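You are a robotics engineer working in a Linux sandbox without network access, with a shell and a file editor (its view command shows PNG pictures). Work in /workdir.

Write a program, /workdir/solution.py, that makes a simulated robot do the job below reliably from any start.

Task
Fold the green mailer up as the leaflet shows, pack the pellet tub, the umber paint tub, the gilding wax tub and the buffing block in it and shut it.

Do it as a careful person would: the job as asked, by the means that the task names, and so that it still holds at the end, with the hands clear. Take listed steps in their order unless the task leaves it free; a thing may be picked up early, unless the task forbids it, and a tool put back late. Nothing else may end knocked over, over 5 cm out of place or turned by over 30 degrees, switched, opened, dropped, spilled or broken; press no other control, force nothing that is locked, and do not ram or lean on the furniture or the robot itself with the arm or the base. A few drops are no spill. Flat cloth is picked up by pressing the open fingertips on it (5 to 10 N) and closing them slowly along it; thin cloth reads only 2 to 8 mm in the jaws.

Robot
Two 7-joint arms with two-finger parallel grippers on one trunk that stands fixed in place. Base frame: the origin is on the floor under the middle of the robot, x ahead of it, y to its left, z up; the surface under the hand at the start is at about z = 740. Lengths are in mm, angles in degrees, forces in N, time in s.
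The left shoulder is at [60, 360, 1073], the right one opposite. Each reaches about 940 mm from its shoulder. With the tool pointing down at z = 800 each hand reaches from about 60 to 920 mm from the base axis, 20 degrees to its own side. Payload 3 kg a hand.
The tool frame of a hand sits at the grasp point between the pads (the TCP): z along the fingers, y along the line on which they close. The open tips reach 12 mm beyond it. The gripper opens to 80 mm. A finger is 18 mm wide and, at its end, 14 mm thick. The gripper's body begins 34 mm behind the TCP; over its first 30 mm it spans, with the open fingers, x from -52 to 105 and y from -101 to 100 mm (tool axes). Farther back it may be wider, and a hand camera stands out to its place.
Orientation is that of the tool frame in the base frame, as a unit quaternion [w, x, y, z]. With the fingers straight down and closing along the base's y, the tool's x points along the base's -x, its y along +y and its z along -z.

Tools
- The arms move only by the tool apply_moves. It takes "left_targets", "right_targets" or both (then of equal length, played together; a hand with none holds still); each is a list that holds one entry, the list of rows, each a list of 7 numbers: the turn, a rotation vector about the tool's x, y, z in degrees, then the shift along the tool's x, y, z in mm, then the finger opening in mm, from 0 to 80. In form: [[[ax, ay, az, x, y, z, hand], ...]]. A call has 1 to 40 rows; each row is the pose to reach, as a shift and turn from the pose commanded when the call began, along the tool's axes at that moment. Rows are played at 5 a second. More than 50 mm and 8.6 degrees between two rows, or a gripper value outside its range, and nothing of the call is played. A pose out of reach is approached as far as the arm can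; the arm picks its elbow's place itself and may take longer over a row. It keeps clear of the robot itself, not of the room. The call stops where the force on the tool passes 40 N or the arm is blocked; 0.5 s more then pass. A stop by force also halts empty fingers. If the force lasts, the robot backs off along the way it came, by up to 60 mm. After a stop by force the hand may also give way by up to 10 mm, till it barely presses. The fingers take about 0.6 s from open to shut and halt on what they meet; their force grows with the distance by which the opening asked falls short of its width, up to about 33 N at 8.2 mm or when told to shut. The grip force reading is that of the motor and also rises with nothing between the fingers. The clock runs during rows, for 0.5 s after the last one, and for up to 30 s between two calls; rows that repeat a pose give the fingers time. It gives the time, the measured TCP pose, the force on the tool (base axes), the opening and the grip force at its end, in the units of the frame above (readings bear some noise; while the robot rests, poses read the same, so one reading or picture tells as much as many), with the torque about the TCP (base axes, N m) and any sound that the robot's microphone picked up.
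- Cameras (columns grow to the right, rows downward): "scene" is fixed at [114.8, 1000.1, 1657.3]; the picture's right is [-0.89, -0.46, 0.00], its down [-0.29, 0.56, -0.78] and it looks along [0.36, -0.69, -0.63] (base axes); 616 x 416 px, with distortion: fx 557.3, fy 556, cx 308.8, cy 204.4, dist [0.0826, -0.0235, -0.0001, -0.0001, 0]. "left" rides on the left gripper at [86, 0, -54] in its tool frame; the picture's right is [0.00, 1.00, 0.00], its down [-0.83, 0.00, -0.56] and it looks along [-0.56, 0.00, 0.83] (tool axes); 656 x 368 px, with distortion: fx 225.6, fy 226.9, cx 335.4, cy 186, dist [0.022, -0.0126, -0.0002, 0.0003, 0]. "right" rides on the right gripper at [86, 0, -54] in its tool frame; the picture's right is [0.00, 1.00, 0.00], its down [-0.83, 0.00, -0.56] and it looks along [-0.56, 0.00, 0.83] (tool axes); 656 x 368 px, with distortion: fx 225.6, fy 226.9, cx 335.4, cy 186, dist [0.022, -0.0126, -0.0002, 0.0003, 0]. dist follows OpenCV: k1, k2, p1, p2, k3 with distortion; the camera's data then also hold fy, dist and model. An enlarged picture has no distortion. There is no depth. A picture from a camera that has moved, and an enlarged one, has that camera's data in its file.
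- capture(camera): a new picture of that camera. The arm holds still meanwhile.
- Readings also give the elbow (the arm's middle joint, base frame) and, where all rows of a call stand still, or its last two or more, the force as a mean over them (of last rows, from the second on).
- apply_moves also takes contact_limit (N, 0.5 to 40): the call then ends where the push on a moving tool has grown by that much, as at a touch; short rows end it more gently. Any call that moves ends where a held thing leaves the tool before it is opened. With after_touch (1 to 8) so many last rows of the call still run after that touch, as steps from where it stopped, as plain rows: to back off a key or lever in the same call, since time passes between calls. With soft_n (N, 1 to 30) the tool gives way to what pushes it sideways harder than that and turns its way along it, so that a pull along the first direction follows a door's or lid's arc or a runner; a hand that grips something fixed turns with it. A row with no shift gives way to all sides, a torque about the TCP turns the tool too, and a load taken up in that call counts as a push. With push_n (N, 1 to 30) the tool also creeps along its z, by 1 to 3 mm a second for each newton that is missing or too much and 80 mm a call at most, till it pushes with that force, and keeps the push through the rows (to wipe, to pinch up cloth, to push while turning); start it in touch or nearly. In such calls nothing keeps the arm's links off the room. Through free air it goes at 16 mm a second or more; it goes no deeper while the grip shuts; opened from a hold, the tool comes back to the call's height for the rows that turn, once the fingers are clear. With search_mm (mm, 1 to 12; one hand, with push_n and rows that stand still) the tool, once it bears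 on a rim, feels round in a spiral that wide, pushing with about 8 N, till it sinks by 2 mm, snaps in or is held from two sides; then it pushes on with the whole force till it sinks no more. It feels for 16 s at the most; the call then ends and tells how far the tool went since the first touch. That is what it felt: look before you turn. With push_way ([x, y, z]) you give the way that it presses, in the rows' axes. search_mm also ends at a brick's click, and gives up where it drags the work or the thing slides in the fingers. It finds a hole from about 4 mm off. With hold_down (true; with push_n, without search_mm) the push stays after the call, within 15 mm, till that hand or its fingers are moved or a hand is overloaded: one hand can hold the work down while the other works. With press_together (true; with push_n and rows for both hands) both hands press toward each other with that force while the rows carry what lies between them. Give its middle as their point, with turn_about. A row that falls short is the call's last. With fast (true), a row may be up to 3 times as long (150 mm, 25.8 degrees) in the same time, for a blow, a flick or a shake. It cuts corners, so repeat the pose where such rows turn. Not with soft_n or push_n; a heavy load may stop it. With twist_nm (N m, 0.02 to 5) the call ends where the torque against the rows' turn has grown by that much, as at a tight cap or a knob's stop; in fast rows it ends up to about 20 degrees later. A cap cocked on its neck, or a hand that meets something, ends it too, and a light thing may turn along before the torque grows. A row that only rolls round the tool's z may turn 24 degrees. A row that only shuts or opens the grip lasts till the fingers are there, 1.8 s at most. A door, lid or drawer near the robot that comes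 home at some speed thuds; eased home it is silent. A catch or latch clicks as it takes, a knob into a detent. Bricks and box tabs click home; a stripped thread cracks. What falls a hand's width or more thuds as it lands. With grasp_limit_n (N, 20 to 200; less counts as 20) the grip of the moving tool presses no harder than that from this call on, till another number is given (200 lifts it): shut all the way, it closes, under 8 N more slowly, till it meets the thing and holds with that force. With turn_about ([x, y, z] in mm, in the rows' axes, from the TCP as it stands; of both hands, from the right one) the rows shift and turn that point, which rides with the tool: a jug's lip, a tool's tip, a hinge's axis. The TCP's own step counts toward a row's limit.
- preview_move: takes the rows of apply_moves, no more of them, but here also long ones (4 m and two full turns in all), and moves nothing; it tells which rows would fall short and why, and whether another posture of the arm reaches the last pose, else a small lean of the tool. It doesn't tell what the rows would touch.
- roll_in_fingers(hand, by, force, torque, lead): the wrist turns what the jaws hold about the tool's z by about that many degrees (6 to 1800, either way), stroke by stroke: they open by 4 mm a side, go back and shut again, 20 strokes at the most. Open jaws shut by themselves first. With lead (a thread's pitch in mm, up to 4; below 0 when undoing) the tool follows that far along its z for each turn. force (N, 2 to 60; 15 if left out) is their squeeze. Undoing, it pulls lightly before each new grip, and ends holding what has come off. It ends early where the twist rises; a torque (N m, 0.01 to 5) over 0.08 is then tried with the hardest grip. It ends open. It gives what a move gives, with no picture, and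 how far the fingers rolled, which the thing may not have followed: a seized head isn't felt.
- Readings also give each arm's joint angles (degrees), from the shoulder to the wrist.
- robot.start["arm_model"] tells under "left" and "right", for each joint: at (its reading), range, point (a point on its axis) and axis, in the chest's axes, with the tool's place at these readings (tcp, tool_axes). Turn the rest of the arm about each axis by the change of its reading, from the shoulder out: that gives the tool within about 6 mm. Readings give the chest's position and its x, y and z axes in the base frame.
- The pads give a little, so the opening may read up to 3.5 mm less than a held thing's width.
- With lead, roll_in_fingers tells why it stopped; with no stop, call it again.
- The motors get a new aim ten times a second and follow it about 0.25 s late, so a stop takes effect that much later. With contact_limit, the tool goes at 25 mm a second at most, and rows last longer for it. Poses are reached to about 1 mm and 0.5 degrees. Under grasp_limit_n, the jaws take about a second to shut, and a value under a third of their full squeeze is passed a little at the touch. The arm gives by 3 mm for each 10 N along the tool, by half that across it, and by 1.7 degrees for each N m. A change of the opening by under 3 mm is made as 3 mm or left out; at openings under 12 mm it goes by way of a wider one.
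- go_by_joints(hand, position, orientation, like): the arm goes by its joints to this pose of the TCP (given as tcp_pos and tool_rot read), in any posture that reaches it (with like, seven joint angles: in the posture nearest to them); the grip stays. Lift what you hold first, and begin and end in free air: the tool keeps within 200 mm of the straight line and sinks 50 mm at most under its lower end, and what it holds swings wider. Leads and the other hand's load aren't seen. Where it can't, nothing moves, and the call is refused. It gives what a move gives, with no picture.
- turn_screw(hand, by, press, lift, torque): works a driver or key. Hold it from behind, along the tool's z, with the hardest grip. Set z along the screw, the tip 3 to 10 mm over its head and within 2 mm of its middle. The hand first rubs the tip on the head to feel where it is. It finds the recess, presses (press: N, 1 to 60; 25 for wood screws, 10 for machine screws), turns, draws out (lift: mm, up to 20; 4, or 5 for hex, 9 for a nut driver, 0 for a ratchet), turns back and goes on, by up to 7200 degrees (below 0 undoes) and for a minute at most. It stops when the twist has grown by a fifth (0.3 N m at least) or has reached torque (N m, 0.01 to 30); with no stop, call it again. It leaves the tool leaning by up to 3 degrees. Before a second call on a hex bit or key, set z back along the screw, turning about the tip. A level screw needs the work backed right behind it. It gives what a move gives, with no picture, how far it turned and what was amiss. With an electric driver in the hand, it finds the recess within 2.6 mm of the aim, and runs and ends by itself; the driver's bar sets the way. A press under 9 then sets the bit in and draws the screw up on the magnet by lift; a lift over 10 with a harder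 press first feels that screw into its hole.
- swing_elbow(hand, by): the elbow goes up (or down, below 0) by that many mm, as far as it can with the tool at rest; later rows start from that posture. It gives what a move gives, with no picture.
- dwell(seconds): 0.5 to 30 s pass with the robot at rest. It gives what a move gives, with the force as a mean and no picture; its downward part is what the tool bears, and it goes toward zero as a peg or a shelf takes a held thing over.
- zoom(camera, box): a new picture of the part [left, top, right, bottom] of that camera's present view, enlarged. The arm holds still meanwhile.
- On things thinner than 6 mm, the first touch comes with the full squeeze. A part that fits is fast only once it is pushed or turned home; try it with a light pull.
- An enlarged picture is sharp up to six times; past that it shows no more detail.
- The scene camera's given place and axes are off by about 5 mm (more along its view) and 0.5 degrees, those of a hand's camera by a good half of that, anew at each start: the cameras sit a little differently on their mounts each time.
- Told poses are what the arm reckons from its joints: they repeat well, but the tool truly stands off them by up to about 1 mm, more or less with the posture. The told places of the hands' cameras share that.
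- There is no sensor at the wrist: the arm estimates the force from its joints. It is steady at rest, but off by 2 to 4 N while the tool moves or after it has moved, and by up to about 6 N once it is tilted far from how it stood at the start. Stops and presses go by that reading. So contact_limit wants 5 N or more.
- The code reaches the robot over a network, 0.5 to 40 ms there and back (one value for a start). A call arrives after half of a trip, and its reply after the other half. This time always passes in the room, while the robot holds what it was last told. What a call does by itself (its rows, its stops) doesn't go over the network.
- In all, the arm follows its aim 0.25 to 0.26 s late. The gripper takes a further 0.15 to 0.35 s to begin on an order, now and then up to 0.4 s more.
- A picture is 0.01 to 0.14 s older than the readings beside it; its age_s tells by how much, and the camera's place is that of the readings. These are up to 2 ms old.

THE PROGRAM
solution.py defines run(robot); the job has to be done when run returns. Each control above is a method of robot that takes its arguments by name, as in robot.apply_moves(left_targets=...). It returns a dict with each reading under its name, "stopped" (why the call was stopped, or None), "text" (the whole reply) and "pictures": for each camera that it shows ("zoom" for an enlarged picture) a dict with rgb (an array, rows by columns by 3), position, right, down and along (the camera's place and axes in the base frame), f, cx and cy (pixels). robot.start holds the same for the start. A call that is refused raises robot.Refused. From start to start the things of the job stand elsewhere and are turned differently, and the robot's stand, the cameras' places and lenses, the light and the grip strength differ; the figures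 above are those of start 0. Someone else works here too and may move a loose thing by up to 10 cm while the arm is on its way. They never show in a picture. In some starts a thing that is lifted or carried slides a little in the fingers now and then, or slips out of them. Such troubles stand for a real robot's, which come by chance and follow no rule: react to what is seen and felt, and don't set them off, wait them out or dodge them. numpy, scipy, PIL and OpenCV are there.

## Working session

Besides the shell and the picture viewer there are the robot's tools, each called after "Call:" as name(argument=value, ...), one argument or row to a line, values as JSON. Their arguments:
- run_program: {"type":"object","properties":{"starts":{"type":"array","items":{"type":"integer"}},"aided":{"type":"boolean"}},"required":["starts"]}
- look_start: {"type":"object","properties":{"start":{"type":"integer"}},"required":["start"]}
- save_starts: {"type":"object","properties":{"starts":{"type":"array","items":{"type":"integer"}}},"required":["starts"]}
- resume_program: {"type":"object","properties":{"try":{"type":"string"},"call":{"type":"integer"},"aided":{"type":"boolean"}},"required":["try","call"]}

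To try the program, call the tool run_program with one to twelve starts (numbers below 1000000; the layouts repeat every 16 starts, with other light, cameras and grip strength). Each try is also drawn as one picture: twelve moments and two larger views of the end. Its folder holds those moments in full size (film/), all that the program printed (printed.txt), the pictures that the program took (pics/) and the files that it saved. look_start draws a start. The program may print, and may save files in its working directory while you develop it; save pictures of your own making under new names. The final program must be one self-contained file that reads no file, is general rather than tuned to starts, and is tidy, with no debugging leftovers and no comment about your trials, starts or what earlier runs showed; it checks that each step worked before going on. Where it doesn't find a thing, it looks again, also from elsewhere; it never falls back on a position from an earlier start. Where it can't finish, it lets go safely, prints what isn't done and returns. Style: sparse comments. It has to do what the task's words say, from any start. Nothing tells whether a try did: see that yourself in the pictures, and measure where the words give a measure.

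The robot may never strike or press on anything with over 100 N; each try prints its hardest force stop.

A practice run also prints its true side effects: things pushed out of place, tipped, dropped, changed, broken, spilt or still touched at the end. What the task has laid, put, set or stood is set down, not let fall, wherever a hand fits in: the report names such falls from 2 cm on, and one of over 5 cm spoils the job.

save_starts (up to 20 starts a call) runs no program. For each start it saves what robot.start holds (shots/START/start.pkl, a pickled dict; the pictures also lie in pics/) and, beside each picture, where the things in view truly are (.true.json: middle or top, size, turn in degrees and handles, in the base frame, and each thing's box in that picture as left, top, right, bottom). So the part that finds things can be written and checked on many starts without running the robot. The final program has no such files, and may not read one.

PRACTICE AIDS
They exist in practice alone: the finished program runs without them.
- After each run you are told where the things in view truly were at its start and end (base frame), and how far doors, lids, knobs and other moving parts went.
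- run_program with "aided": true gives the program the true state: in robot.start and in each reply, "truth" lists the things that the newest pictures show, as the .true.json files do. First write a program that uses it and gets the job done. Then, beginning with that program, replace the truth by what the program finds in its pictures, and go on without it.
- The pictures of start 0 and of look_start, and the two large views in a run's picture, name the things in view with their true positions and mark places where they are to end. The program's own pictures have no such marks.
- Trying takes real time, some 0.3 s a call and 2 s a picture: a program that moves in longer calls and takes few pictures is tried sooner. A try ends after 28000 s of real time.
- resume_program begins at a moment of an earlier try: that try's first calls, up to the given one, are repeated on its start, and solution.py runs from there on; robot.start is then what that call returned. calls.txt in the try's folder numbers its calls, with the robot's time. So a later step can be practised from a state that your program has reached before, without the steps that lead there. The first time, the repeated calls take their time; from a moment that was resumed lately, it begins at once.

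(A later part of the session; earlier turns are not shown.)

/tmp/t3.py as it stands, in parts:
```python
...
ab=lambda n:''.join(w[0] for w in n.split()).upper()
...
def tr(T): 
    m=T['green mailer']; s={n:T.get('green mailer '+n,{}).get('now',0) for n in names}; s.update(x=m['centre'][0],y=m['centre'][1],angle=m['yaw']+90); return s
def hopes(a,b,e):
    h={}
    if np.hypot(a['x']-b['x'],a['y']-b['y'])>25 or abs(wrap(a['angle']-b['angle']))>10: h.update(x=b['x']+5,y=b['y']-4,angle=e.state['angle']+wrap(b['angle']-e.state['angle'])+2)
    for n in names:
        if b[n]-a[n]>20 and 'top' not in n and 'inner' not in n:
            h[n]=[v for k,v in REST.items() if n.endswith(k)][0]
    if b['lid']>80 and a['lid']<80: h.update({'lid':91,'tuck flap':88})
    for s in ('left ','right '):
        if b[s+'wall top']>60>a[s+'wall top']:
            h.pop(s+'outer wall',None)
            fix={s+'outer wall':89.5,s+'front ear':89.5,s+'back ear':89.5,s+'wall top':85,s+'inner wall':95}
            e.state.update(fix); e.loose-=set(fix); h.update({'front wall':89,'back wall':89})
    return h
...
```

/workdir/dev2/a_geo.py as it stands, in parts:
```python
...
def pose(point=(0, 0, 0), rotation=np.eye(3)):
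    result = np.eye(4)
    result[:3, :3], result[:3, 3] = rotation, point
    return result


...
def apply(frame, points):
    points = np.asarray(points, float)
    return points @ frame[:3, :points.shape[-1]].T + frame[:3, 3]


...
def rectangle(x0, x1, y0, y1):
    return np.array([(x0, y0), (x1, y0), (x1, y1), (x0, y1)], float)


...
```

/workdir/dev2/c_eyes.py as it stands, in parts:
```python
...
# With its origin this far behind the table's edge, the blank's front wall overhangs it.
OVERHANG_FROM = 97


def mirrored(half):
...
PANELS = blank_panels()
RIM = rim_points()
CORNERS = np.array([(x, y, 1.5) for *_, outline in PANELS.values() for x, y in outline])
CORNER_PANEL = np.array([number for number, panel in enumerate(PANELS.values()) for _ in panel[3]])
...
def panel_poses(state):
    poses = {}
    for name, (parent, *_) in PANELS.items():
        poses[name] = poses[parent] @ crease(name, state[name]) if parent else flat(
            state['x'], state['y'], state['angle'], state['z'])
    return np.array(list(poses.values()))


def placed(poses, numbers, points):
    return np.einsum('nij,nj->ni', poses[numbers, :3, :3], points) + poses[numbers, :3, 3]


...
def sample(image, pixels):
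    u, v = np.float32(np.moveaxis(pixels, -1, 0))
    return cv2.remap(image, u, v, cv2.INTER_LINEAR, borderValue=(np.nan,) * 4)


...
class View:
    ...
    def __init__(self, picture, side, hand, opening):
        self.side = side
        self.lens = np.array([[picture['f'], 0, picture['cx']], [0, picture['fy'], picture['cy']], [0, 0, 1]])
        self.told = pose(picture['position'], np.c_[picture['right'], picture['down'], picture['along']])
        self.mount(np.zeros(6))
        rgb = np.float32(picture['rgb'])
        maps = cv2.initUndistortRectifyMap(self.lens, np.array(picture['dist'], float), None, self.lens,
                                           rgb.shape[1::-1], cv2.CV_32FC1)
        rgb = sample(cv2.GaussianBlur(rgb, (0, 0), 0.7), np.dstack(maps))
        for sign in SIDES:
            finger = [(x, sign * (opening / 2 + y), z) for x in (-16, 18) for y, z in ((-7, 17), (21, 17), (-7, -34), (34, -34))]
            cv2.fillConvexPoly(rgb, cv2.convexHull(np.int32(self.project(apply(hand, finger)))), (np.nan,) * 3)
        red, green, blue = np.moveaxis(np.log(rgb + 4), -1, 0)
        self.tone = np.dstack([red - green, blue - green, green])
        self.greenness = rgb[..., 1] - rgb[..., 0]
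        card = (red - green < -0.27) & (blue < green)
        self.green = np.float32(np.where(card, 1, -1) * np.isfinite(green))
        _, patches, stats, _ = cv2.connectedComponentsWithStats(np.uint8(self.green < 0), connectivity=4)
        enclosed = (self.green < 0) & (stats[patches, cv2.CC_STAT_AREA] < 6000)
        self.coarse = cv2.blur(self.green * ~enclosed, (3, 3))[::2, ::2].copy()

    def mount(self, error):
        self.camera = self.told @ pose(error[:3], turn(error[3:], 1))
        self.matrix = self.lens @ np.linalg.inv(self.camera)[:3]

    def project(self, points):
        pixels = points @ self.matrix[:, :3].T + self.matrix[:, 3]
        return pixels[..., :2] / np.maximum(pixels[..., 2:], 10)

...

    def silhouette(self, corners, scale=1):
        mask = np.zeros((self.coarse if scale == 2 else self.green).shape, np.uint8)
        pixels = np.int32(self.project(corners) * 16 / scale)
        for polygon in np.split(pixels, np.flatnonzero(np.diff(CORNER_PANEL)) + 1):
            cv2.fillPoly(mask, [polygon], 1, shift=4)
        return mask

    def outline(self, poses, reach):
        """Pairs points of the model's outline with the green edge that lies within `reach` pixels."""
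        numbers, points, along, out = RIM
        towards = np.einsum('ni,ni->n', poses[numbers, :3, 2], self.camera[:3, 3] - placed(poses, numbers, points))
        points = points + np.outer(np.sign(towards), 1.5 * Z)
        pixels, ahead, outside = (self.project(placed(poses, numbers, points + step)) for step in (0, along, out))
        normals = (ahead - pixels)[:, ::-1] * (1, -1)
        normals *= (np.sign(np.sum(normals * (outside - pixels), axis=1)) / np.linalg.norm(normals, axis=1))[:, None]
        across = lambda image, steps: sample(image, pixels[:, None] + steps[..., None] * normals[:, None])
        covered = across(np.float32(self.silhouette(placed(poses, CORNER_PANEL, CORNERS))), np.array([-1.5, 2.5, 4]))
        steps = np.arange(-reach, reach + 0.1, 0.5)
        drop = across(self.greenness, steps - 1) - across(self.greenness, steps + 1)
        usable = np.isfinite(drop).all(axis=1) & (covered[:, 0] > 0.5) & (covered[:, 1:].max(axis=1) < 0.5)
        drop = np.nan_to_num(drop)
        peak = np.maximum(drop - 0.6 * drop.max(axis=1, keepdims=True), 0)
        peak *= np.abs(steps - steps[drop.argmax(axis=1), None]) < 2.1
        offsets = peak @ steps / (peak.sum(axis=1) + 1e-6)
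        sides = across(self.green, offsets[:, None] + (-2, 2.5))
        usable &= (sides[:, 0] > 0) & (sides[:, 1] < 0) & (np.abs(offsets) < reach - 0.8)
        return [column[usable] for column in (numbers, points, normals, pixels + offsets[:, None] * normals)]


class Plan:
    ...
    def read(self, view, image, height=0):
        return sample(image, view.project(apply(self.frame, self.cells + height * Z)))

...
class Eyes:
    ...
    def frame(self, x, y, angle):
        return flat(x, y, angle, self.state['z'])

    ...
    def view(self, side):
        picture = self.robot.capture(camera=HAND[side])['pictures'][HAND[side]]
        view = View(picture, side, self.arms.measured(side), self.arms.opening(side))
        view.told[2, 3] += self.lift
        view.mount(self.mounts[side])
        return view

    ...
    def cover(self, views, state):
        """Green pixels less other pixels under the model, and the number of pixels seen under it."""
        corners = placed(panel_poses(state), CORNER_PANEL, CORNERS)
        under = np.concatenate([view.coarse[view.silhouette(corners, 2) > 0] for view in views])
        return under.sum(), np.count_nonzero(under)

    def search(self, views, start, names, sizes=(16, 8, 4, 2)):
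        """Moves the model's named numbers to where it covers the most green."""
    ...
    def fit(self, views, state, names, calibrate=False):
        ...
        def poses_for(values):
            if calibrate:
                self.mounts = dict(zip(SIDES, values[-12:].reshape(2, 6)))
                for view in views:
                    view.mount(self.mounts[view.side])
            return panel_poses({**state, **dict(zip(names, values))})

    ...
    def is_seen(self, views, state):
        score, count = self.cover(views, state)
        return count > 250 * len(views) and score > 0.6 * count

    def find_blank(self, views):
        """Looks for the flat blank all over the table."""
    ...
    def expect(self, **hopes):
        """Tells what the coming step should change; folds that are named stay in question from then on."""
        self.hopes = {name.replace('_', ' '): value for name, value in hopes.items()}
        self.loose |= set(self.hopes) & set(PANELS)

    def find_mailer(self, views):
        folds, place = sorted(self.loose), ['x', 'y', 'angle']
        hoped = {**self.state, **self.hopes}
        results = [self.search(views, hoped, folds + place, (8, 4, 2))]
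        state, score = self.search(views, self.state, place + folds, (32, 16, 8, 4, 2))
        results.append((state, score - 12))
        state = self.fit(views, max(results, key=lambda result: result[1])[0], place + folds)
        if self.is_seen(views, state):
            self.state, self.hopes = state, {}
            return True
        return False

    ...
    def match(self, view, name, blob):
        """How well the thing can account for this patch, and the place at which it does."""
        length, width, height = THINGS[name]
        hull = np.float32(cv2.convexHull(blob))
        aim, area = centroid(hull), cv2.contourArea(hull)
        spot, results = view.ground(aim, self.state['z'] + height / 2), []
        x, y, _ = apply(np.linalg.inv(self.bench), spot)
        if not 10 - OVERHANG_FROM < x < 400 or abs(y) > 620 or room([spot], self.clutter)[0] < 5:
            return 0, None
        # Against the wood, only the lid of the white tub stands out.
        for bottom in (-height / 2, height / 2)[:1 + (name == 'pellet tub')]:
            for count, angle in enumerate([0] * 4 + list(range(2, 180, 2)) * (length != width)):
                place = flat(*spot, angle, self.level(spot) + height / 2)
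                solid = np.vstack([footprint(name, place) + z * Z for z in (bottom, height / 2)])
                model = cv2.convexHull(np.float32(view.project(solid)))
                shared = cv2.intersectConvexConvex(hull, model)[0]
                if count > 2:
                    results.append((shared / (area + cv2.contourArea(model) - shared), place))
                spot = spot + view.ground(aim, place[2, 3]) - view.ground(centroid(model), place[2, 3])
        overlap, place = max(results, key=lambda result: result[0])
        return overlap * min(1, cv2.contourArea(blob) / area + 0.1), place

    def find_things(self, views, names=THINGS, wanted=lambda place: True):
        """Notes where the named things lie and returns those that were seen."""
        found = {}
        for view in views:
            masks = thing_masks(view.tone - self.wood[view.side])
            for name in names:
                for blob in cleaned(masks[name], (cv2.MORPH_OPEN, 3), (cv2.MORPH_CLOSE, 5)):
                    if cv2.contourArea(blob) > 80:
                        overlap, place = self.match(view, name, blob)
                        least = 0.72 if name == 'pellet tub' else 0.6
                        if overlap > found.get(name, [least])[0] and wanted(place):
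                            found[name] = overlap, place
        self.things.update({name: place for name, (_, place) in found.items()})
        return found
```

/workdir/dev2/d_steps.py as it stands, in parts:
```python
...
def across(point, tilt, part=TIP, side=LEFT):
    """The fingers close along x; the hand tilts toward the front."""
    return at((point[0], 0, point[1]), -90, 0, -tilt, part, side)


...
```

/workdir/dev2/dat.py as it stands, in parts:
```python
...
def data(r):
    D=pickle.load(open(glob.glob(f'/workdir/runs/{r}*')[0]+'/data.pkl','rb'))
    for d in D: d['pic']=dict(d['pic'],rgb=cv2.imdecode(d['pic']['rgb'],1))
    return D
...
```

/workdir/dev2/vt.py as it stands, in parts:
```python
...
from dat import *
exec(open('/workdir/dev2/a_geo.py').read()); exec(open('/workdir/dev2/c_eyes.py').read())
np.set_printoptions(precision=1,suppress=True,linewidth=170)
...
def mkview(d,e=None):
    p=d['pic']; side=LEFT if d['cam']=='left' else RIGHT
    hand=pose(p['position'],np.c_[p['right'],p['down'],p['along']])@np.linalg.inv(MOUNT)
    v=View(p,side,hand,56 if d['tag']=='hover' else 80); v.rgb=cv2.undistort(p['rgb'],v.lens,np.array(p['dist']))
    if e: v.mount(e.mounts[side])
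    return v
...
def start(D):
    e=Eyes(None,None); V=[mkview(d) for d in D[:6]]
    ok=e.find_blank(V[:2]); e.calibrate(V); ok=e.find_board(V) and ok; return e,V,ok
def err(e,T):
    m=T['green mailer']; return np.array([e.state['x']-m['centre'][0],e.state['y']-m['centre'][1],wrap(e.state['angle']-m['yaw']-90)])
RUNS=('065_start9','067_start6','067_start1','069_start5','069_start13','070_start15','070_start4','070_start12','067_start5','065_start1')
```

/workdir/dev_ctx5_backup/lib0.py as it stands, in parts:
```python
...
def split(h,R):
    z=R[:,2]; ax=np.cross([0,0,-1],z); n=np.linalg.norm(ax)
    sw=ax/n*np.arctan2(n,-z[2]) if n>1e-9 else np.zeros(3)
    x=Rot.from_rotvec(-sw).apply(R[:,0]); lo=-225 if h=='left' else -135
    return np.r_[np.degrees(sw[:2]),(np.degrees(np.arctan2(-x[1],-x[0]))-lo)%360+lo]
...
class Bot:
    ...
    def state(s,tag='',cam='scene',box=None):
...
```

```bash
cd /workdir && python3 - <<'E'
s=open('dev2/c_eyes.py').read()
s=s.replace('''        # Against the wood, only the lid of the white tub stands out.
        for bottom in (-height / 2, height / 2)[:1 + (name == 'pellet tub')]:
''','''        # The patch shows either the whole thing or, where its side takes on the colour around it, only its top.
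        for bottom in (-height / 2, height / 2):
''')
s=s.replace('''                        least = 0.72 if name == 'pellet tub' else 0.6
                        if overlap > found.get(name, [least])[0] and wanted(place):''','''                        if overlap > found.get(name, [0.72])[0] and wanted(place):''')
a=s.index('    def silhouette'); b=s.index('        points = points + np.outer')
s=s[:a]+'''    def polygons(self, poses, scale=1):
        pixels = np.int32(self.project(placed(poses, CORNER_PANEL, CORNERS)) * 16 / scale)
        return np.split(pixels, np.flatnonzero(np.diff(CORNER_PANEL)) + 1)

    def silhouette(self, poses, scale=1):
        mask = np.zeros((self.coarse if scale == 2 else self.green).shape, np.uint8)
        for polygon in self.polygons(poses, scale):
            cv2.fillPoly(mask, [polygon], 1, shift=4)
        return mask

    def outline(self, poses, reach):
        """Pairs points of the model's outline with the green edge that lies within `reach` pixels."""
        numbers, points, along, out = RIM
        rays = self.camera[:3, 3] - placed(poses, numbers, points)
        facing = np.sum(poses[numbers, :3, 2] * rays, axis=1) / np.linalg.norm(rays, axis=1)
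        mask, polygons = np.float32(self.silhouette(poses)), self.polygons(poses)
        # A panel that is seen edge-on shows only its brown cut edge.
        cv2.polylines(mask, [polygons[n] for n in set(numbers[abs(facing) < EDGE_ON])], True, 0.6, 7, shift=4)
'''+s[b:]
s=s.replace("np.sign(towards)","np.sign(facing)")
s=s.replace("covered = across(np.float32(self.silhouette(placed(poses, CORNER_PANEL, CORNERS))), np.array([-1.5, 2.5, 4]))","covered = across(mask, np.array([-1.5, 2.5, 4]))")
s=s.replace("(covered[:, 0] > 0.5)","(covered[:, 0] > 0.7)")
s=s.replace('''        corners = placed(panel_poses(state), CORNER_PANEL, CORNERS)
        under = np.concatenate([view.coarse[view.silhouette(corners, 2) > 0] for view in views])''','''        poses = panel_poses(state)
        under = np.concatenate([view.coarse[view.silhouette(poses, 2) > 0] for view in views])''')
s=s.replace("OVERHANG_FROM = 97\n","OVERHANG_FROM = 97\nEDGE_ON = 0.1\n")
s=s.replace('''    def find_mailer(self, views):
''','''    def find_mailer(self, views):
        if not self.loose:
            self.find_blank(views)
''')
open('dev2/c_eyes.py','w').write(s)
E
python3 /tmp/t8.py | cut -c1-110 | grep -v gap | grep -v "survey\|mailer\|far\|other"; python3 /tmp/t3.py 069_start13 070_start4
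```

```text
    42 hover umber paint tub 0.96 [ 1.3 -2.7 -0.6] 0 0
    46 hover gilding wax tub 0.96 [ 3.6 -0.6 -0.6] 0 0
    50 hover buffing block 0.95 [-1.8  2.6  0. ] 0 0
    12 hover buffing block 0.92 [-1.2  4.1  0.8] 0 1
    55 hover buffing block 0.93 [-1.   4.4  0.8] 0 -1
('hover', 'buffing block') 10/10 [0.92 0.94] [2.4  4.31 4.47] [0.5 1. ]
('hover', 'gilding wax tub') 9/9 [0.88 0.94] [1.83 2.81 3.63] [0. 0.]
('hover', 'pellet tub') 12/12 [0.92 0.95] [1.52 2.22 2.29] [0. 0.]
('hover', 'umber paint tub') 11/11 [0.88 0.95] [0.65 1.75 3.02] [0. 0.]
('packed', 'buffing block') 7/7 [0.91 0.93] [2.21 3.07 3.31] [1. 1.]
('packed', 'gilding wax tub') 14/14 [0.88 0.9 ] [0.86 1.9  2.09] [0. 0.]
('packed', 'pellet tub') 28/28 [0.88 0.91] [2.8  4.13 5.38] [0. 0.]
('packed', 'umber paint tub') 21/21 [0.78 0.93] [3.   4.96 7.12] [0. 0.]
('things', 'buffing block') 25/25 [0.82 0.85] [2.52 6.6  7.91] [4. 7.]
('things', 'gilding wax tub') 21/25 [0.83 0.88] [2.9  4.54 5.82] [0. 0.]
('things', 'pellet tub') 22/22 [0.9  0.96] [1.31 1.89 2.07] [0. 0.]
('things', 'umber paint tub') 22/25 [0.83 0.92] [1.31 2.69 4.45] [0. 0.]
069_start13   FW   BW    L   TF  LFE  LBE  LOW  LWT  LIW  LLW  RFE  RBE  ROW  RWT  RIW  RLW
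15 mailer     .    .    .    .    .    .    .    .    .    .    .    .    .    .    .    . [-0.4 -0.4 -0.1] True 0.86 414 0.28 0.1s
17 mailer     .    .    .    .    .    .    .    .    .    .    .    .    .    .    .    . [ 0.1 -0.2 -0.3] True 0.86 405 0.30 0.1s
19 mailer     .    .    .    .    .    .    .    .    .    .    .    .    .    .    .    . [-0.4 -0.5  0.3] True 0.88 435 0.31 0.1s
21 mailer     1    .    .    .    .    .    .    .    .    .    .    .    .    .    .    . [-0.5 -0.5 -0.5] True 0.85 409 0.32 0.1s
23 mailer    -0    1    .    .    .    .    .    .    .    .    .    .    .    .    .    . [ 0.8 -0.2  0.1] True 0.84 338 0.36 0.1s
25 mailer     9    0    .    .    .    .    .    .    .    .    .    .    .    .    .    . [ 1.6 -0.3 -0.3] True 0.85 290 0.50 0.1s
27 mailer    -0    0    .    .   -2   -0    .    .    .    .    .    .    .    .    .    . [ 0.5 -0.  -0.3] True 0.80 358 0.36 0.2s
29 mailer    -0   -0    .    .   -1    2    .    .    .    .   -0    3    .    .    .    . [ 0.3 -0.1 -0.2] True 0.81 379 0.40 0.2s
31 mailer    -1    1    .    .   -1    2    .    .    .    .    2   -9    1    .    .    . [0.9 0.  0. ] True 0.79 381 0.40 0.2s
32 held       2    0    .    .    1    2    .    .    .    .    2   -8   -5    .    .    . [ 1.2  0.5 -0.2] True 0.77 110 0.38 0.1s
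34 mailer     9    0    .    .   12    8    .    .    .    .    .    .    .    .    .    . [ 0.6 -0.5 -0.2] True 0.78 279 0.47 0.1s
36 mailer     7    1    .    .   -1    1    1    .    .    .    .    .    .    .    .    . [ 2.4 -0.4  0.1] True 0.77 333 0.54 0.2s
38 mailer     8    1    .    .    .    .    .    .    .    .    .    .    .    .    .    . [ 3.  -0.4 -0.1] True 0.82 466 0.50 0.1s
42 mailer     9    2    .    .    .    .    .    .    .    .    .    .    .    .    .    . [ 3.4 -0.7 -0.1] True 0.84 458 0.48 0.1s
46 mailer    11    1    .    .    .    .    .    .    .    .    .    .    .    .    .    . [ 3.5  0.  -0.5] True 0.80 432 0.47 0.1s
50 mailer    11    1    .    .    .    .    .    .    .    .    .    .    .    .    .    . [ 4.2 -1.  -0.6] True 0.78 421 0.49 0.1s
54 mailer    12    0    .    .    .    .    .    .    .    .    .    .    .    .    .    . [ 2.9 -0.9 -0.5] True 0.75 443 0.47 0.1s
58 mailer    12    0    .    .    .    .    .    .    .    .    .    .    .    .    .    . [ 2.9 -0.9 -0.5] False 0.55 434 0.48 0.1s
60 mailer     8    0    .    .    .    .    .    .    .    .    .    .    .    .    .  -96 [ 2.9  1.1 -0.5] False 0.33 424 0.49 0.1s
62 mailer    10    0    .    .    .    .    .    .    .  -94    .    .    .    .    .  -96 [ 1.9  0.1 -0.5] False 0.26 276 0.48 0.2s
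64 mailer    10    1    .  -64    .    .    .    .    .  -94    .    .    .    .    .  -96 [ 1.9  1.1 -0.5] False 0.24 435 0.50 0.2s
66 mailer    10   -1    1   -2    .    .    .    .    .  -69    .    .    .    .    .  -68 [ 1.1 -0.1 -0.4] True 0.72 379 0.51 0.2s
68 mailer    12    1    7   -0    .    .    .    .    .  -15    .    .    .    .    .  -17 [ 2.1 -1.  -0.4] True 0.75 532 0.50 0.3s
070_start4   FW   BW    L   TF  LFE  LBE  LOW  LWT  LIW  LLW  RFE  RBE  ROW  RWT  RIW  RLW
11 mailer     .    .    .    .    .    .    .    .    .    .    .    .    .    .    .    . [-0.2 -1.2 -0.3] True 0.84 409 0.32 0.1s
13 mailer     .    .    .    .    .    .    .    .    .    .    .    .    .    .    .    . [-1.7 -0.3  0.3] True 0.83 422 0.36 0.1s
15 mailer    10    .    .    .    .    .    .    .    .    .    .    .    .    .    .    . [-0.3 -0.  -0.3] True 0.85 291 0.32 0.1s
17 mailer     0    1    .    .    .    .    .    .    .    .    .    .    .    .    .    . [ 0.3 -0.4 -0.2] True 0.79 322 0.38 0.1s
19 mailer     1   -1    .    .    .    .    .    .    .    .    .    .    .    .    .    . [-0.3 -0.4 -0.4] True 0.81 312 0.38 0.1s
21 mailer     3   -1    .    .   -2    8    .    .    .    .    .    .    .    .    .    . [-0.5 -0.9 -0.6] True 0.79 330 0.40 0.2s
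23 mailer     1   -1    .    .   -1    7    .    .    .    .   -2    5    .    .    .    . [-0.4 -0.1 -0. ] True 0.77 349 0.40 0.2s
25 mailer     1   -1    .    .    1    9    .    .    .    .   -2   -7    1    .    .    . [-1.  -0.2 -0. ] True 0.75 356 0.40 0.3s
26 held       3   -0    .    .    1    6    .    .    .    .   -2   -6   -5    .    .    . [-0.   1.  -0.3] True 0.66 102 0.38 0.1s
28 mailer    10    1    .    .    9   10    .    .    .    .    .    .    .    .    .    . [ 0.7 -0.8 -0.5] True 0.76 348 0.47 0.2s
30 mailer     9   -1    .    .   -3    5    1    .    .    .    .    .    .    .    .    . [ 0.1 -0.6 -0.1] True 0.71 249 0.48 0.2s
32 mailer     8    1    .    .    .    .    .    .    .    .    .    .    .    .    .    . [ 2.7 -0.3 -0.1] True 0.78 438 0.49 0.1s
36 mailer     9    1    .    .    .    .    .    .    .    .    .    .    .    .    .    . [ 2.8 -0.4 -0.1] True 0.80 430 0.48 0.1s
40 mailer    12    1    .    .    .    .    .    .    .    .    .    .    .    .    .    . [ 2.8 -0.7 -0.4] True 0.77 439 0.49 0.1s
44 mailer    11    0    .    .    .    .    .    .    .    .    .    .    .    .    .    . [ 2.5 -0.8 -0.4] True 0.75 434 0.47 0.1s
48 mailer     9   -0    .    .    .    .    .    .    .    .    .    .    .    .    .    . [ 1.1 -0.7 -0.3] True 0.74 425 0.49 0.1s
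52 mailer     9   -0    .    .    .    .    .    .    .    .    .    .    .    .    .    . [ 1.1 -0.7 -0.3] False 0.51 385 0.50 0.1s
54 mailer     8   -0    .    .    .    .    .    .    .    .    .    .    .    .    .  -95 [-0.9  0.3 -0.3] False 0.25 408 0.51 0.1s
56 mailer     9   -0    .    .    .    .    .    .    .  -95    .    .    .    .    .  -95 [-0.9 -0.7 -0.3] False 0.20 442 0.52 0.2s
58 mailer    12   -1    0   -1    .    .    .    .    .  -67    .    .    .    .    .  -68 [-0.1 -0.5 -0.5] True 0.71 357 0.51 0.2s
60 mailer     8    1   17  -27    .    .    .    .    .  -10    .    .    .    .    .  -10 [ 1.2 -0.3 -0.2] True 0.74 571 0.47 0.2s
```

```bash
cd /workdir && sed -i 's/^EDGE_ON = 0.1/EDGE_ON = 0.0/' dev2/c_eyes.py && cat > /tmp/t10.py <<'E'
exec(open('/tmp/t3.py').read().split('for r in sys.argv')[0])
import collections
for r,i in (('069_start13',38),('070_start4',32),('069_start13',68),('069_start13',21)):
    D=data(r); e,V,ok=start(D); st={**e.state,**tr(D[i]['truth'])}; poses=panel_poses(st); print(r,i)
    for x in D[i-1:i+1]:
        v=mkview(x,e); n,p,nr,ed=v.outline(poses,4)
        W=placed(poses,n,p); g=np.sum((ed-v.project(W))*nr,axis=1)*np.linalg.norm(W-v.camera[:3,3],axis=1)/226
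        G=collections.defaultdict(list)
        for k,q,a,gg in zip(n,p,nr,g):
            G[ab(list(PANELS)[k]),int(round(np.degrees(np.arctan2(a[1],a[0]*v.side))/90))*90%360].append(gg)
        print('  ',x['cam'],' '.join('%s%d:%.1f(%d)'%(*k,np.median(a),len(a)) for k,a in G.items() if len(a)>3))
E
python3 /tmp/t10.py
```

```text
069_start13 38
   left F270:0.0(19) F180:-2.2(32) FW180:-3.4(40) TF0:-0.3(4) LFE270:1.9(9) LFE180:1.0(8) LBE270:1.9(9) LBE0:1.7(8) LOW270:-2.1(20) LOW0:-1.8(9) LOW180:-1.0(7) LLW270:-1.5(4) LLW0:-0.3(13) RFE180:-3.0(8) ROW90:2.6(19) ROW180:-5.1(9) RWT90:0.2(19) RIW90:6.5(9) RLW180:-0.5(10)
   right F270:1.0(19) F180:-2.9(32) FW180:-4.0(40) TF0:-0.3(4) LFE180:-4.1(8) LOW90:2.3(20) LOW180:-6.0(9) LWT90:-0.0(20) LLW180:-1.6(9) RFE270:2.7(9) RFE180:1.0(8) RBE270:3.0(9) RBE0:2.6(8) ROW270:-1.1(20) ROW0:-0.8(9) ROW180:-1.0(8) RLW270:-0.2(7) RLW0:-0.3(14)
070_start4 32
   left F270:0.4(19) F180:-3.0(27) FW180:-3.9(35) TF0:0.7(4) LFE270:2.1(8) LFE180:0.8(6) LBE270:2.5(9) LBE0:2.4(7) LOW270:-1.6(19) LOW0:-1.1(8) LOW180:-1.7(5) LLW270:-1.6(6) LLW0:0.5(11) RFE180:-2.9(8) ROW90:2.9(18) ROW180:-5.1(9) RWT90:0.5(18) RLW180:-0.5(11)
   right F270:1.0(19) F180:-1.6(31) FW180:-3.1(40) LFE180:-2.2(8) LOW90:1.8(19) LOW180:-4.5(9) LWT90:-0.6(19) LLW180:-0.9(12) RFE270:2.5(9) RFE180:2.4(8) RBE270:3.1(9) RBE0:2.2(8) ROW270:-1.1(20) ROW0:-1.2(8) ROW180:0.0(7) RLW270:-0.1(6) RLW0:-0.7(10)
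069_start13 68
   left F270:0.1(19) F180:-1.8(32) FW180:-2.2(39) BW0:1.5(31) L0:-0.5(29) LFE270:2.7(8) LFE180:-0.5(8) LBE270:1.7(9) LBE0:2.4(7) LOW270:-1.9(19) LOW0:-2.1(8) LOW180:-1.0(7) RFE180:-2.3(8) ROW90:3.5(18) ROW180:-3.1(9) RWT90:1.1(18)
   right F270:1.5(19) F180:-2.0(32) FW180:-2.5(40) BW0:1.8(31) L0:-0.2(29) TF180:-0.3(16) LFE180:-3.7(8) LOW90:1.9(19) LOW180:-4.4(9) LWT90:-0.4(19) RFE270:3.6(8) RFE180:0.9(8) RBE270:3.5(9) RBE0:3.1(4) ROW270:-0.5(20) ROW0:-1.2(9) ROW180:0.1(9)
069_start13 21
   left FW180:-0.1(30) TF270:-3.6(6) TF0:-0.9(23) TF90:1.5(7) LFE180:-0.8(14) LBE270:-1.5(6) LBE0:-1.2(6) LIW180:-2.2(9) LIW270:-1.0(15) LIW0:0.1(9) LLW270:-2.8(13) LLW0:-0.6(7) RBE90:1.3(6) RIW180:1.7(5) RIW90:0.6(17) RIW0:-3.9(9)
   right FW180:-1.0(32) TF90:-2.9(7) TF0:-0.0(23) TF270:2.7(6) LFE180:-1.6(5) LBE90:-0.4(8) LIW180:-4.1(5) LIW90:-0.0(17) LIW0:1.2(9) RFE180:0.8(14) RBE270:1.6(6) RBE0:-1.7(7) RIW180:0.9(9) RIW270:0.6(18) RIW0:-3.6(9) RLW270:2.3(13) RLW0:-0.5(8)
```

```bash
cd /workdir && python3 - <<'E'
s=open('dev2/c_eyes.py').read()
a=s.index('    def polygons'); b=s.index('        steps = np.arange(-reach')
s=s[:a]+'''    def faces(self, poses):
        """The poses of the card's faces that are turned to the camera."""
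        facing = np.sum(poses[:, :3, 2] * (self.camera[:3, 3] - poses[:, :3, 3] - 1.5 * poses[:, :3, 2]), axis=1)
        faces = poses.copy()
        faces[:, :3, 3] += 1.5 * np.sign(facing)[:, None] * poses[:, :3, 2]
        return faces

    def silhouette(self, poses, scale):
        mask = np.zeros(np.int32(np.ceil(np.multiply(self.green.shape, scale))), np.uint8)
        pixels = np.int32(self.project(placed(poses, CORNER_PANEL, CORNERS)) * 16 * scale)
        for polygon in np.split(pixels, np.flatnonzero(np.diff(CORNER_PANEL)) + 1):
            cv2.fillPoly(mask, [polygon], 1, shift=4)
        return mask

    def outline(self, poses, reach):
        """Pairs points of the model's outline with the green edge that lies within `reach` pixels."""
        numbers, points, along, out = RIM
        rays = self.camera[:3, 3] - placed(poses, numbers, points)
        facing = np.sum(poses[numbers, :3, 2] * rays, axis=1) / np.linalg.norm(rays, axis=1)
        points = points + np.outer(np.sign(facing), 1.5 * Z)
        pixels, ahead, outside = (self.project(placed(poses, numbers, points + step)) for step in (0, along, out))
        normals = (ahead - pixels)[:, ::-1] * (1, -1)
        normals *= (np.sign(np.sum(normals * (outside - pixels), axis=1)) / np.linalg.norm(normals, axis=1))[:, None]
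        across = lambda image, steps, scale=1: sample(image, scale * (pixels[:, None] + steps[..., None] * normals[:, None]))
        covered = across(np.float32(self.silhouette(poses, 3)), np.array([-2, TIGHT, 2.5, 4]), 3)
'''+s[b:]
a=s.index('    def faces'); b=s.index('    def silhouette')
s=s[:a]+s[b:]
s=s.replace("usable = np.isfinite(drop).all(axis=1) & (covered[:, 0] > 0.7) & (covered[:, 1:].max(axis=1) < 0.5)","usable = np.isfinite(drop).all(axis=1) & (covered[:, 0] > 0.5) & (covered[:, 1:].max(axis=1) < 0.5) & (abs(facing) > EDGE_ON)")
s=s.replace("view.silhouette(poses, 2)","view.silhouette(poses, 0.5)")
s=s.replace("EDGE_ON = 0.0\n","EDGE_ON = 0.08\nTIGHT = 1.3\nGROW = 5\n")
a=s.index("        _, patches, stats"); b=s.index("    def mount")
s=s[:a]+'''        # For the rough search the brown cut edges count as card, and what lies in the box counts for nothing.
        rough = cv2.dilate(np.uint8(card), cv2.getStructuringElement(cv2.MORPH_ELLIPSE, (GROW, GROW))) > 0
        _, patches, stats, _ = cv2.connectedComponentsWithStats(np.uint8(~rough & np.isfinite(green)), connectivity=4)
        rough = np.where(rough, 1, -1 * (stats[patches, cv2.CC_STAT_AREA] > 6000)) * np.isfinite(green)
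        self.coarse = cv2.blur(np.float32(rough), (3, 3))[::2, ::2].copy()

'''+s[b:]
open('dev2/c_eyes.py','w').write(s)
E
cat > /tmp/t11.py <<'E'
exec(open('/tmp/t3.py').read().split('for r in sys.argv')[0])
DS={r:data(r) for r in RUNS[:7]}
for cfg in sys.argv[1:]:
    exec(cfg); R=[];print(cfg)
    for r,D in DS.items():
        e,V,ok=start(D); a=tr(D[5]['truth'])
        for i,d in enumerate(D):
            if d['tag']=='mailer' and d['cam']=='right':
                b=tr(d['truth']); V=[mkview(x,e) for x in D[i-1:i+1]]
                e.expect(**hopes(a,b,e)); ok=e.find_mailer(V); a=b; c=e.cover(V,e.state)
                stage=0 if b['front wall']<30 else 1 if b['right wall top']<60 else 2 if b['lid']<30 else 3 if b['lid']<80 else 4
                R.append([stage,*err(e,d['truth'])]+[e.state[n]-b[n] for n in('front wall','back wall','lid','tuck flap','left lid wing','right lid wing')]+[c[0]/c[1]*100])
                if not ok: print('  notseen',r,i,c[0]/c[1])
    R=np.array(R)
    for k in range(5):
        A=R[R[:,0]==k,1:]; print(' ',k,len(A),'mean',A.mean(0),'max',abs(A[:,:-1]).max(0),A[:,-1].min().round())
E
python3 /tmp/t11.py "pass" "GROW=3" "GROW=5;EDGE_ON=0" "EDGE_ON=0.2"
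```

```text
pass
  notseen 069_start5 50 0.5865549828178694
  notseen 069_start5 52 0.4886568269461317
  notseen 069_start5 54 0.4359987651849989
  notseen 070_start4 54 0.4903630341921611
  0 16 mean [-0.3 -0.2  0.   0.4  0.   0.   0.   0.   0.  96.1] max [1.7 1.5 0.6 1.  0.  0.  0.  0.  0. ] 95.0
  1 41 mean [ 0.9 -0.1 -0.2  0.3  0.3  0.1  0.1 -0.4 -0.6 93.4] max [12.7  1.5  0.8  6.   6.7  1.3  0.7  1.5  1. ] 91.0
  2 76 mean [ 2.3 -0.2 -0.2  5.9  0.6  0.2 -0.1 -2.  -4.4 84.9] max [ 5.1  1.   0.8 12.7  1.9  1.3  3.1 95.7 95.1] 44.0
  3 6 mean [  0.5  -0.4  -0.1  10.4  -1.    1.4  -2.5 -10.8  -9.6  91.6] max [ 1.   1.6  0.4 12.1  1.7  1.7  2.7 69.  70.7] 89.0
  4 6 mean [ 2.4 -0.2 -0.3 11.8  1.9  2.4 -0.5 -2.9 -1.3 93.5] max [ 3.1  1.6  0.7 13.2  2.7 13.6  0.7 21.9 21.4] 92.0
GROW=3
  notseen 065_start9 57 0.4349485810590912
  notseen 067_start6 60 0.44365522341126773
  notseen 067_start1 53 0.5892302684294872
  notseen 067_start1 55 0.3832219107181367
  notseen 067_start1 57 0.3399593291677879
  notseen 067_start1 59 0.28833850211354256
  notseen 067_start1 61 0.30106537292506363
  notseen 067_start1 63 0.2906274252724632
  notseen 069_start5 50 0.4590605510662554
  notseen 069_start5 52 0.3659949087734993
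  notseen 069_start5 54 0.30080610946117947
  notseen 070_start15 56 0.4266888104825049
  notseen 070_start15 58 0.33065364814646586
  notseen 070_start4 54 0.3630919701622098
  notseen 070_start4 56 0.3271733705775844
  0 16 mean [-0.3 -0.2  0.   0.4  0.   0.   0.   0.   0.  90.8] max [1.7 1.5 0.6 1.  0.  0.  0.  0.  0. ] 88.0
  1 41 mean [ 0.9 -0.1 -0.2  0.6  0.3  0.1  0.1 -0.4 -0.6 86.9] max [12.7  1.5  0.7  8.6  6.7  1.3  0.7  1.5  1. ] 83.0
  2 76 mean [  2.4  -0.2  -0.2   6.9   0.7   0.2  -2.5 -11.8 -14.4  71.9] max [ 5.1  1.   0.8 12.7  2.2  1.3 63.  96.4 96.3] 29.0
  3 6 mean [  0.5  -0.5  -0.1  10.4  -0.3   0.5  -0.9 -54.4 -32.2  81.4] max [ 1.1  1.6  0.4 12.   1.3  1.5  2.4 68.6 68.9] 80.0
  4 6 mean [  2.3  -0.2  -0.3  11.8   2.3  -3.   -0.5 -18.1 -10.   85.6] max [ 3.1  1.6  0.7 13.2  2.8  3.9  0.7 22.6 24.4] 83.0
GROW=5;EDGE_ON=0
  notseen 069_start5 50 0.5827387979585831
  notseen 069_start5 52 0.4876109162839457
  notseen 069_start5 54 0.4358432208220971
  notseen 070_start4 54 0.4903630341921611
  0 16 mean [-0.3 -0.2  0.   0.4  0.   0.   0.   0.   0.  96.1] max [1.7 1.5 0.6 1.  0.  0.  0.  0.  0. ] 95.0
  1 41 mean [ 1.  -0.1 -0.2  0.2  0.3  0.1  0.1 -0.4 -0.6 93.4] max [12.9  1.5  0.7  7.   6.8  1.3  0.7  1.5  1. ] 91.0
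  2 76 mean [ 2.7 -0.2 -0.2  5.5  0.7  0.2 -0.1 -2.  -4.4 85.4] max [ 5.1  1.2  0.8 12.8  2.2  1.3  3.1 95.7 95.1] 44.0
  3 6 mean [  0.5  -0.4  -0.1  10.3  -1.    1.4  -2.5 -10.9  -9.7  91.6] max [ 1.   1.6  0.4 12.1  1.3  1.8  2.8 70.  70.7] 89.0
  4 6 mean [ 2.4 -0.2 -0.3 11.9  2.1 -2.1 -1.7 -2.8 -1.3 93.4] max [ 3.   1.5  0.7 13.3  3.   4.2  3.6 21.3 20.8] 92.0
EDGE_ON=0.2
  notseen 069_start5 50 0.5669875960296753
  notseen 069_start5 52 0.4742301723854057
  notseen 069_start5 54 0.41757653576830794
  notseen 070_start4 54 0.4890580884859282
  0 16 mean [-0.3 -0.2  0.   0.4  0.   0.   0.   0.   0.  96.1] max [1.7 1.5 0.6 1.  0.  0.  0.  0.  0. ] 95.0
  1 41 mean [ 0.5 -0.1 -0.2  0.5  0.1  0.1  0.1 -0.4 -0.6 93.4] max [3.4 1.5 0.8 6.6 3.  1.3 0.7 1.5 1. ] 91.0
  2 76 mean [ 1.8 -0.2 -0.2  6.8  0.4  0.2 -0.  -2.  -4.3 84.7] max [ 4.3  1.1  0.9 12.5  1.9  1.3  2.4 95.7 95.1] 42.0
  3 6 mean [  0.1  -0.4  -0.1  10.5  -1.4   1.8  -2.5 -10.2  -8.8  91.7] max [ 1.   1.5  0.4 12.1  2.1  2.8  2.8 66.1 66.4] 90.0
  4 6 mean [ 1.7 -0.2 -0.3 11.7  1.   4.3 -0.5 -2.9 -1.3 93.4] max [ 2.5  1.6  0.7 12.9  2.1 13.4  0.7 22.2 21.7] 92.0
```

```bash
cd /workdir && python3 - <<'E'
s=open('dev2/c_eyes.py').read()
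a=s.index("        # For the rough search"); b=s.index("    def mount")
s=s[:a]+'''        grown = cv2.dilate(self.green, cv2.getStructuringElement(cv2.MORPH_ELLIPSE, (5, 5)))
        self.coarse = cv2.blur(np.where(grown > 0, self.green ** 2, self.green), (3, 3))[::2, ::2].copy()

'''+s[b:]
s=s.replace('''    def silhouette(self, poses, scale):''','''    def overlook(self, points):
        """Keeps what is not green within these points from counting against the model."""
        mask = cv2.fillConvexPoly(np.zeros(self.coarse.shape, np.uint8), cv2.convexHull(np.int32(self.project(points) / 2)), 1)
        self.coarse[(mask > 0) & (self.coarse < 0)] = 0

    def silhouette(self, poses, scale):''')
s=s.replace('''        results = [self.search(views, hoped''','''        for view in views:
            view.overlook(apply(self.frame(hoped['x'], hoped['y'], hoped['angle']) @ pose(59 * Z), rectangle(-56, 56, -90, 90)))
        results = [self.search(views, hoped''')
s=s.replace("EDGE_ON = 0.08\nTIGHT = 1.3\nGROW = 5\n","EDGE_ON = 0.15\nTIGHT = 1.3\n")
s=s.replace("score > 0.6 * count","score > 0.5 * count")
open('dev2/c_eyes.py','w').write(s)
t=open('/tmp/t3.py').read()
t=t.replace("s+'inner wall':95}","s+'inner wall':95,'front wall':89.5}").replace("h.update({'front wall':89,'back wall':89})","h.update({'back wall':89})")
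open('/tmp/t3.py','w').write(t)
E
python3 /tmp/t11.py "pass" "EDGE_ON=0.25"
```

```text
pass
  0 16 mean [-0.3 -0.2  0.   0.4  0.   0.   0.   0.   0.  96. ] max [1.7 1.5 0.6 1.  0.  0.  0.  0.  0. ] 94.0
  1 41 mean [ 0.5 -0.1 -0.2  0.5  0.1  0.1  0.1 -0.4 -0.6 93.3] max [3.4 1.5 0.8 6.6 3.  1.3 0.7 1.5 1. ] 91.0
  2 76 mean [ 2.  -0.2 -0.2  0.   0.5  0.2 -0.  -0.7 -0.6 90.7] max [4.3 1.1 0.8 3.4 2.  1.3 2.6 3.6 3.4] 86.0
  3 6 mean [-0.6 -0.4 -0.2 -0.3 -2.1  2.5 -2.6  1.   2.7 93.2] max [1.4 1.5 0.5 1.1 2.5 2.8 2.7 2.1 3.3] 92.0
  4 6 mean [ 1.6 -0.2 -0.3  1.1  0.6  9.4 -1.1  1.   2.7 93.4] max [ 2.4  1.5  0.7  2.1  1.8 13.6  4.4  2.1  3.3] 92.0
EDGE_ON=0.25
  0 16 mean [-0.3 -0.2  0.   0.4  0.   0.   0.   0.   0.  96. ] max [1.7 1.5 0.6 1.  0.  0.  0.  0.  0. ] 94.0
  1 41 mean [ 0.6 -0.1 -0.2  0.9  0.1  0.1  0.1 -0.4 -0.6 93.4] max [3.4 1.5 0.8 6.6 3.1 1.3 0.7 1.5 1. ] 91.0
  2 76 mean [ 2.1 -0.2 -0.2  0.   0.4  0.2 -0.  -0.7 -0.6 90.5] max [4.4 1.1 0.9 3.4 1.9 1.3 2.5 3.4 3.4] 86.0
  3 6 mean [-0.6 -0.4 -0.1 -0.3 -0.5  0.2  0.5  1.2  2.5 93.9] max [1.3 1.4 0.5 1.1 1.1 0.5 1.2 1.9 3.4] 93.0
  4 6 mean [ 1.6 -0.2 -0.3  1.1  1.7 -1.9 -0.5  1.2  2.5 93.9] max [2.5 1.5 0.7 2.1 2.4 4.6 0.7 1.9 3.4] 92.0
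```

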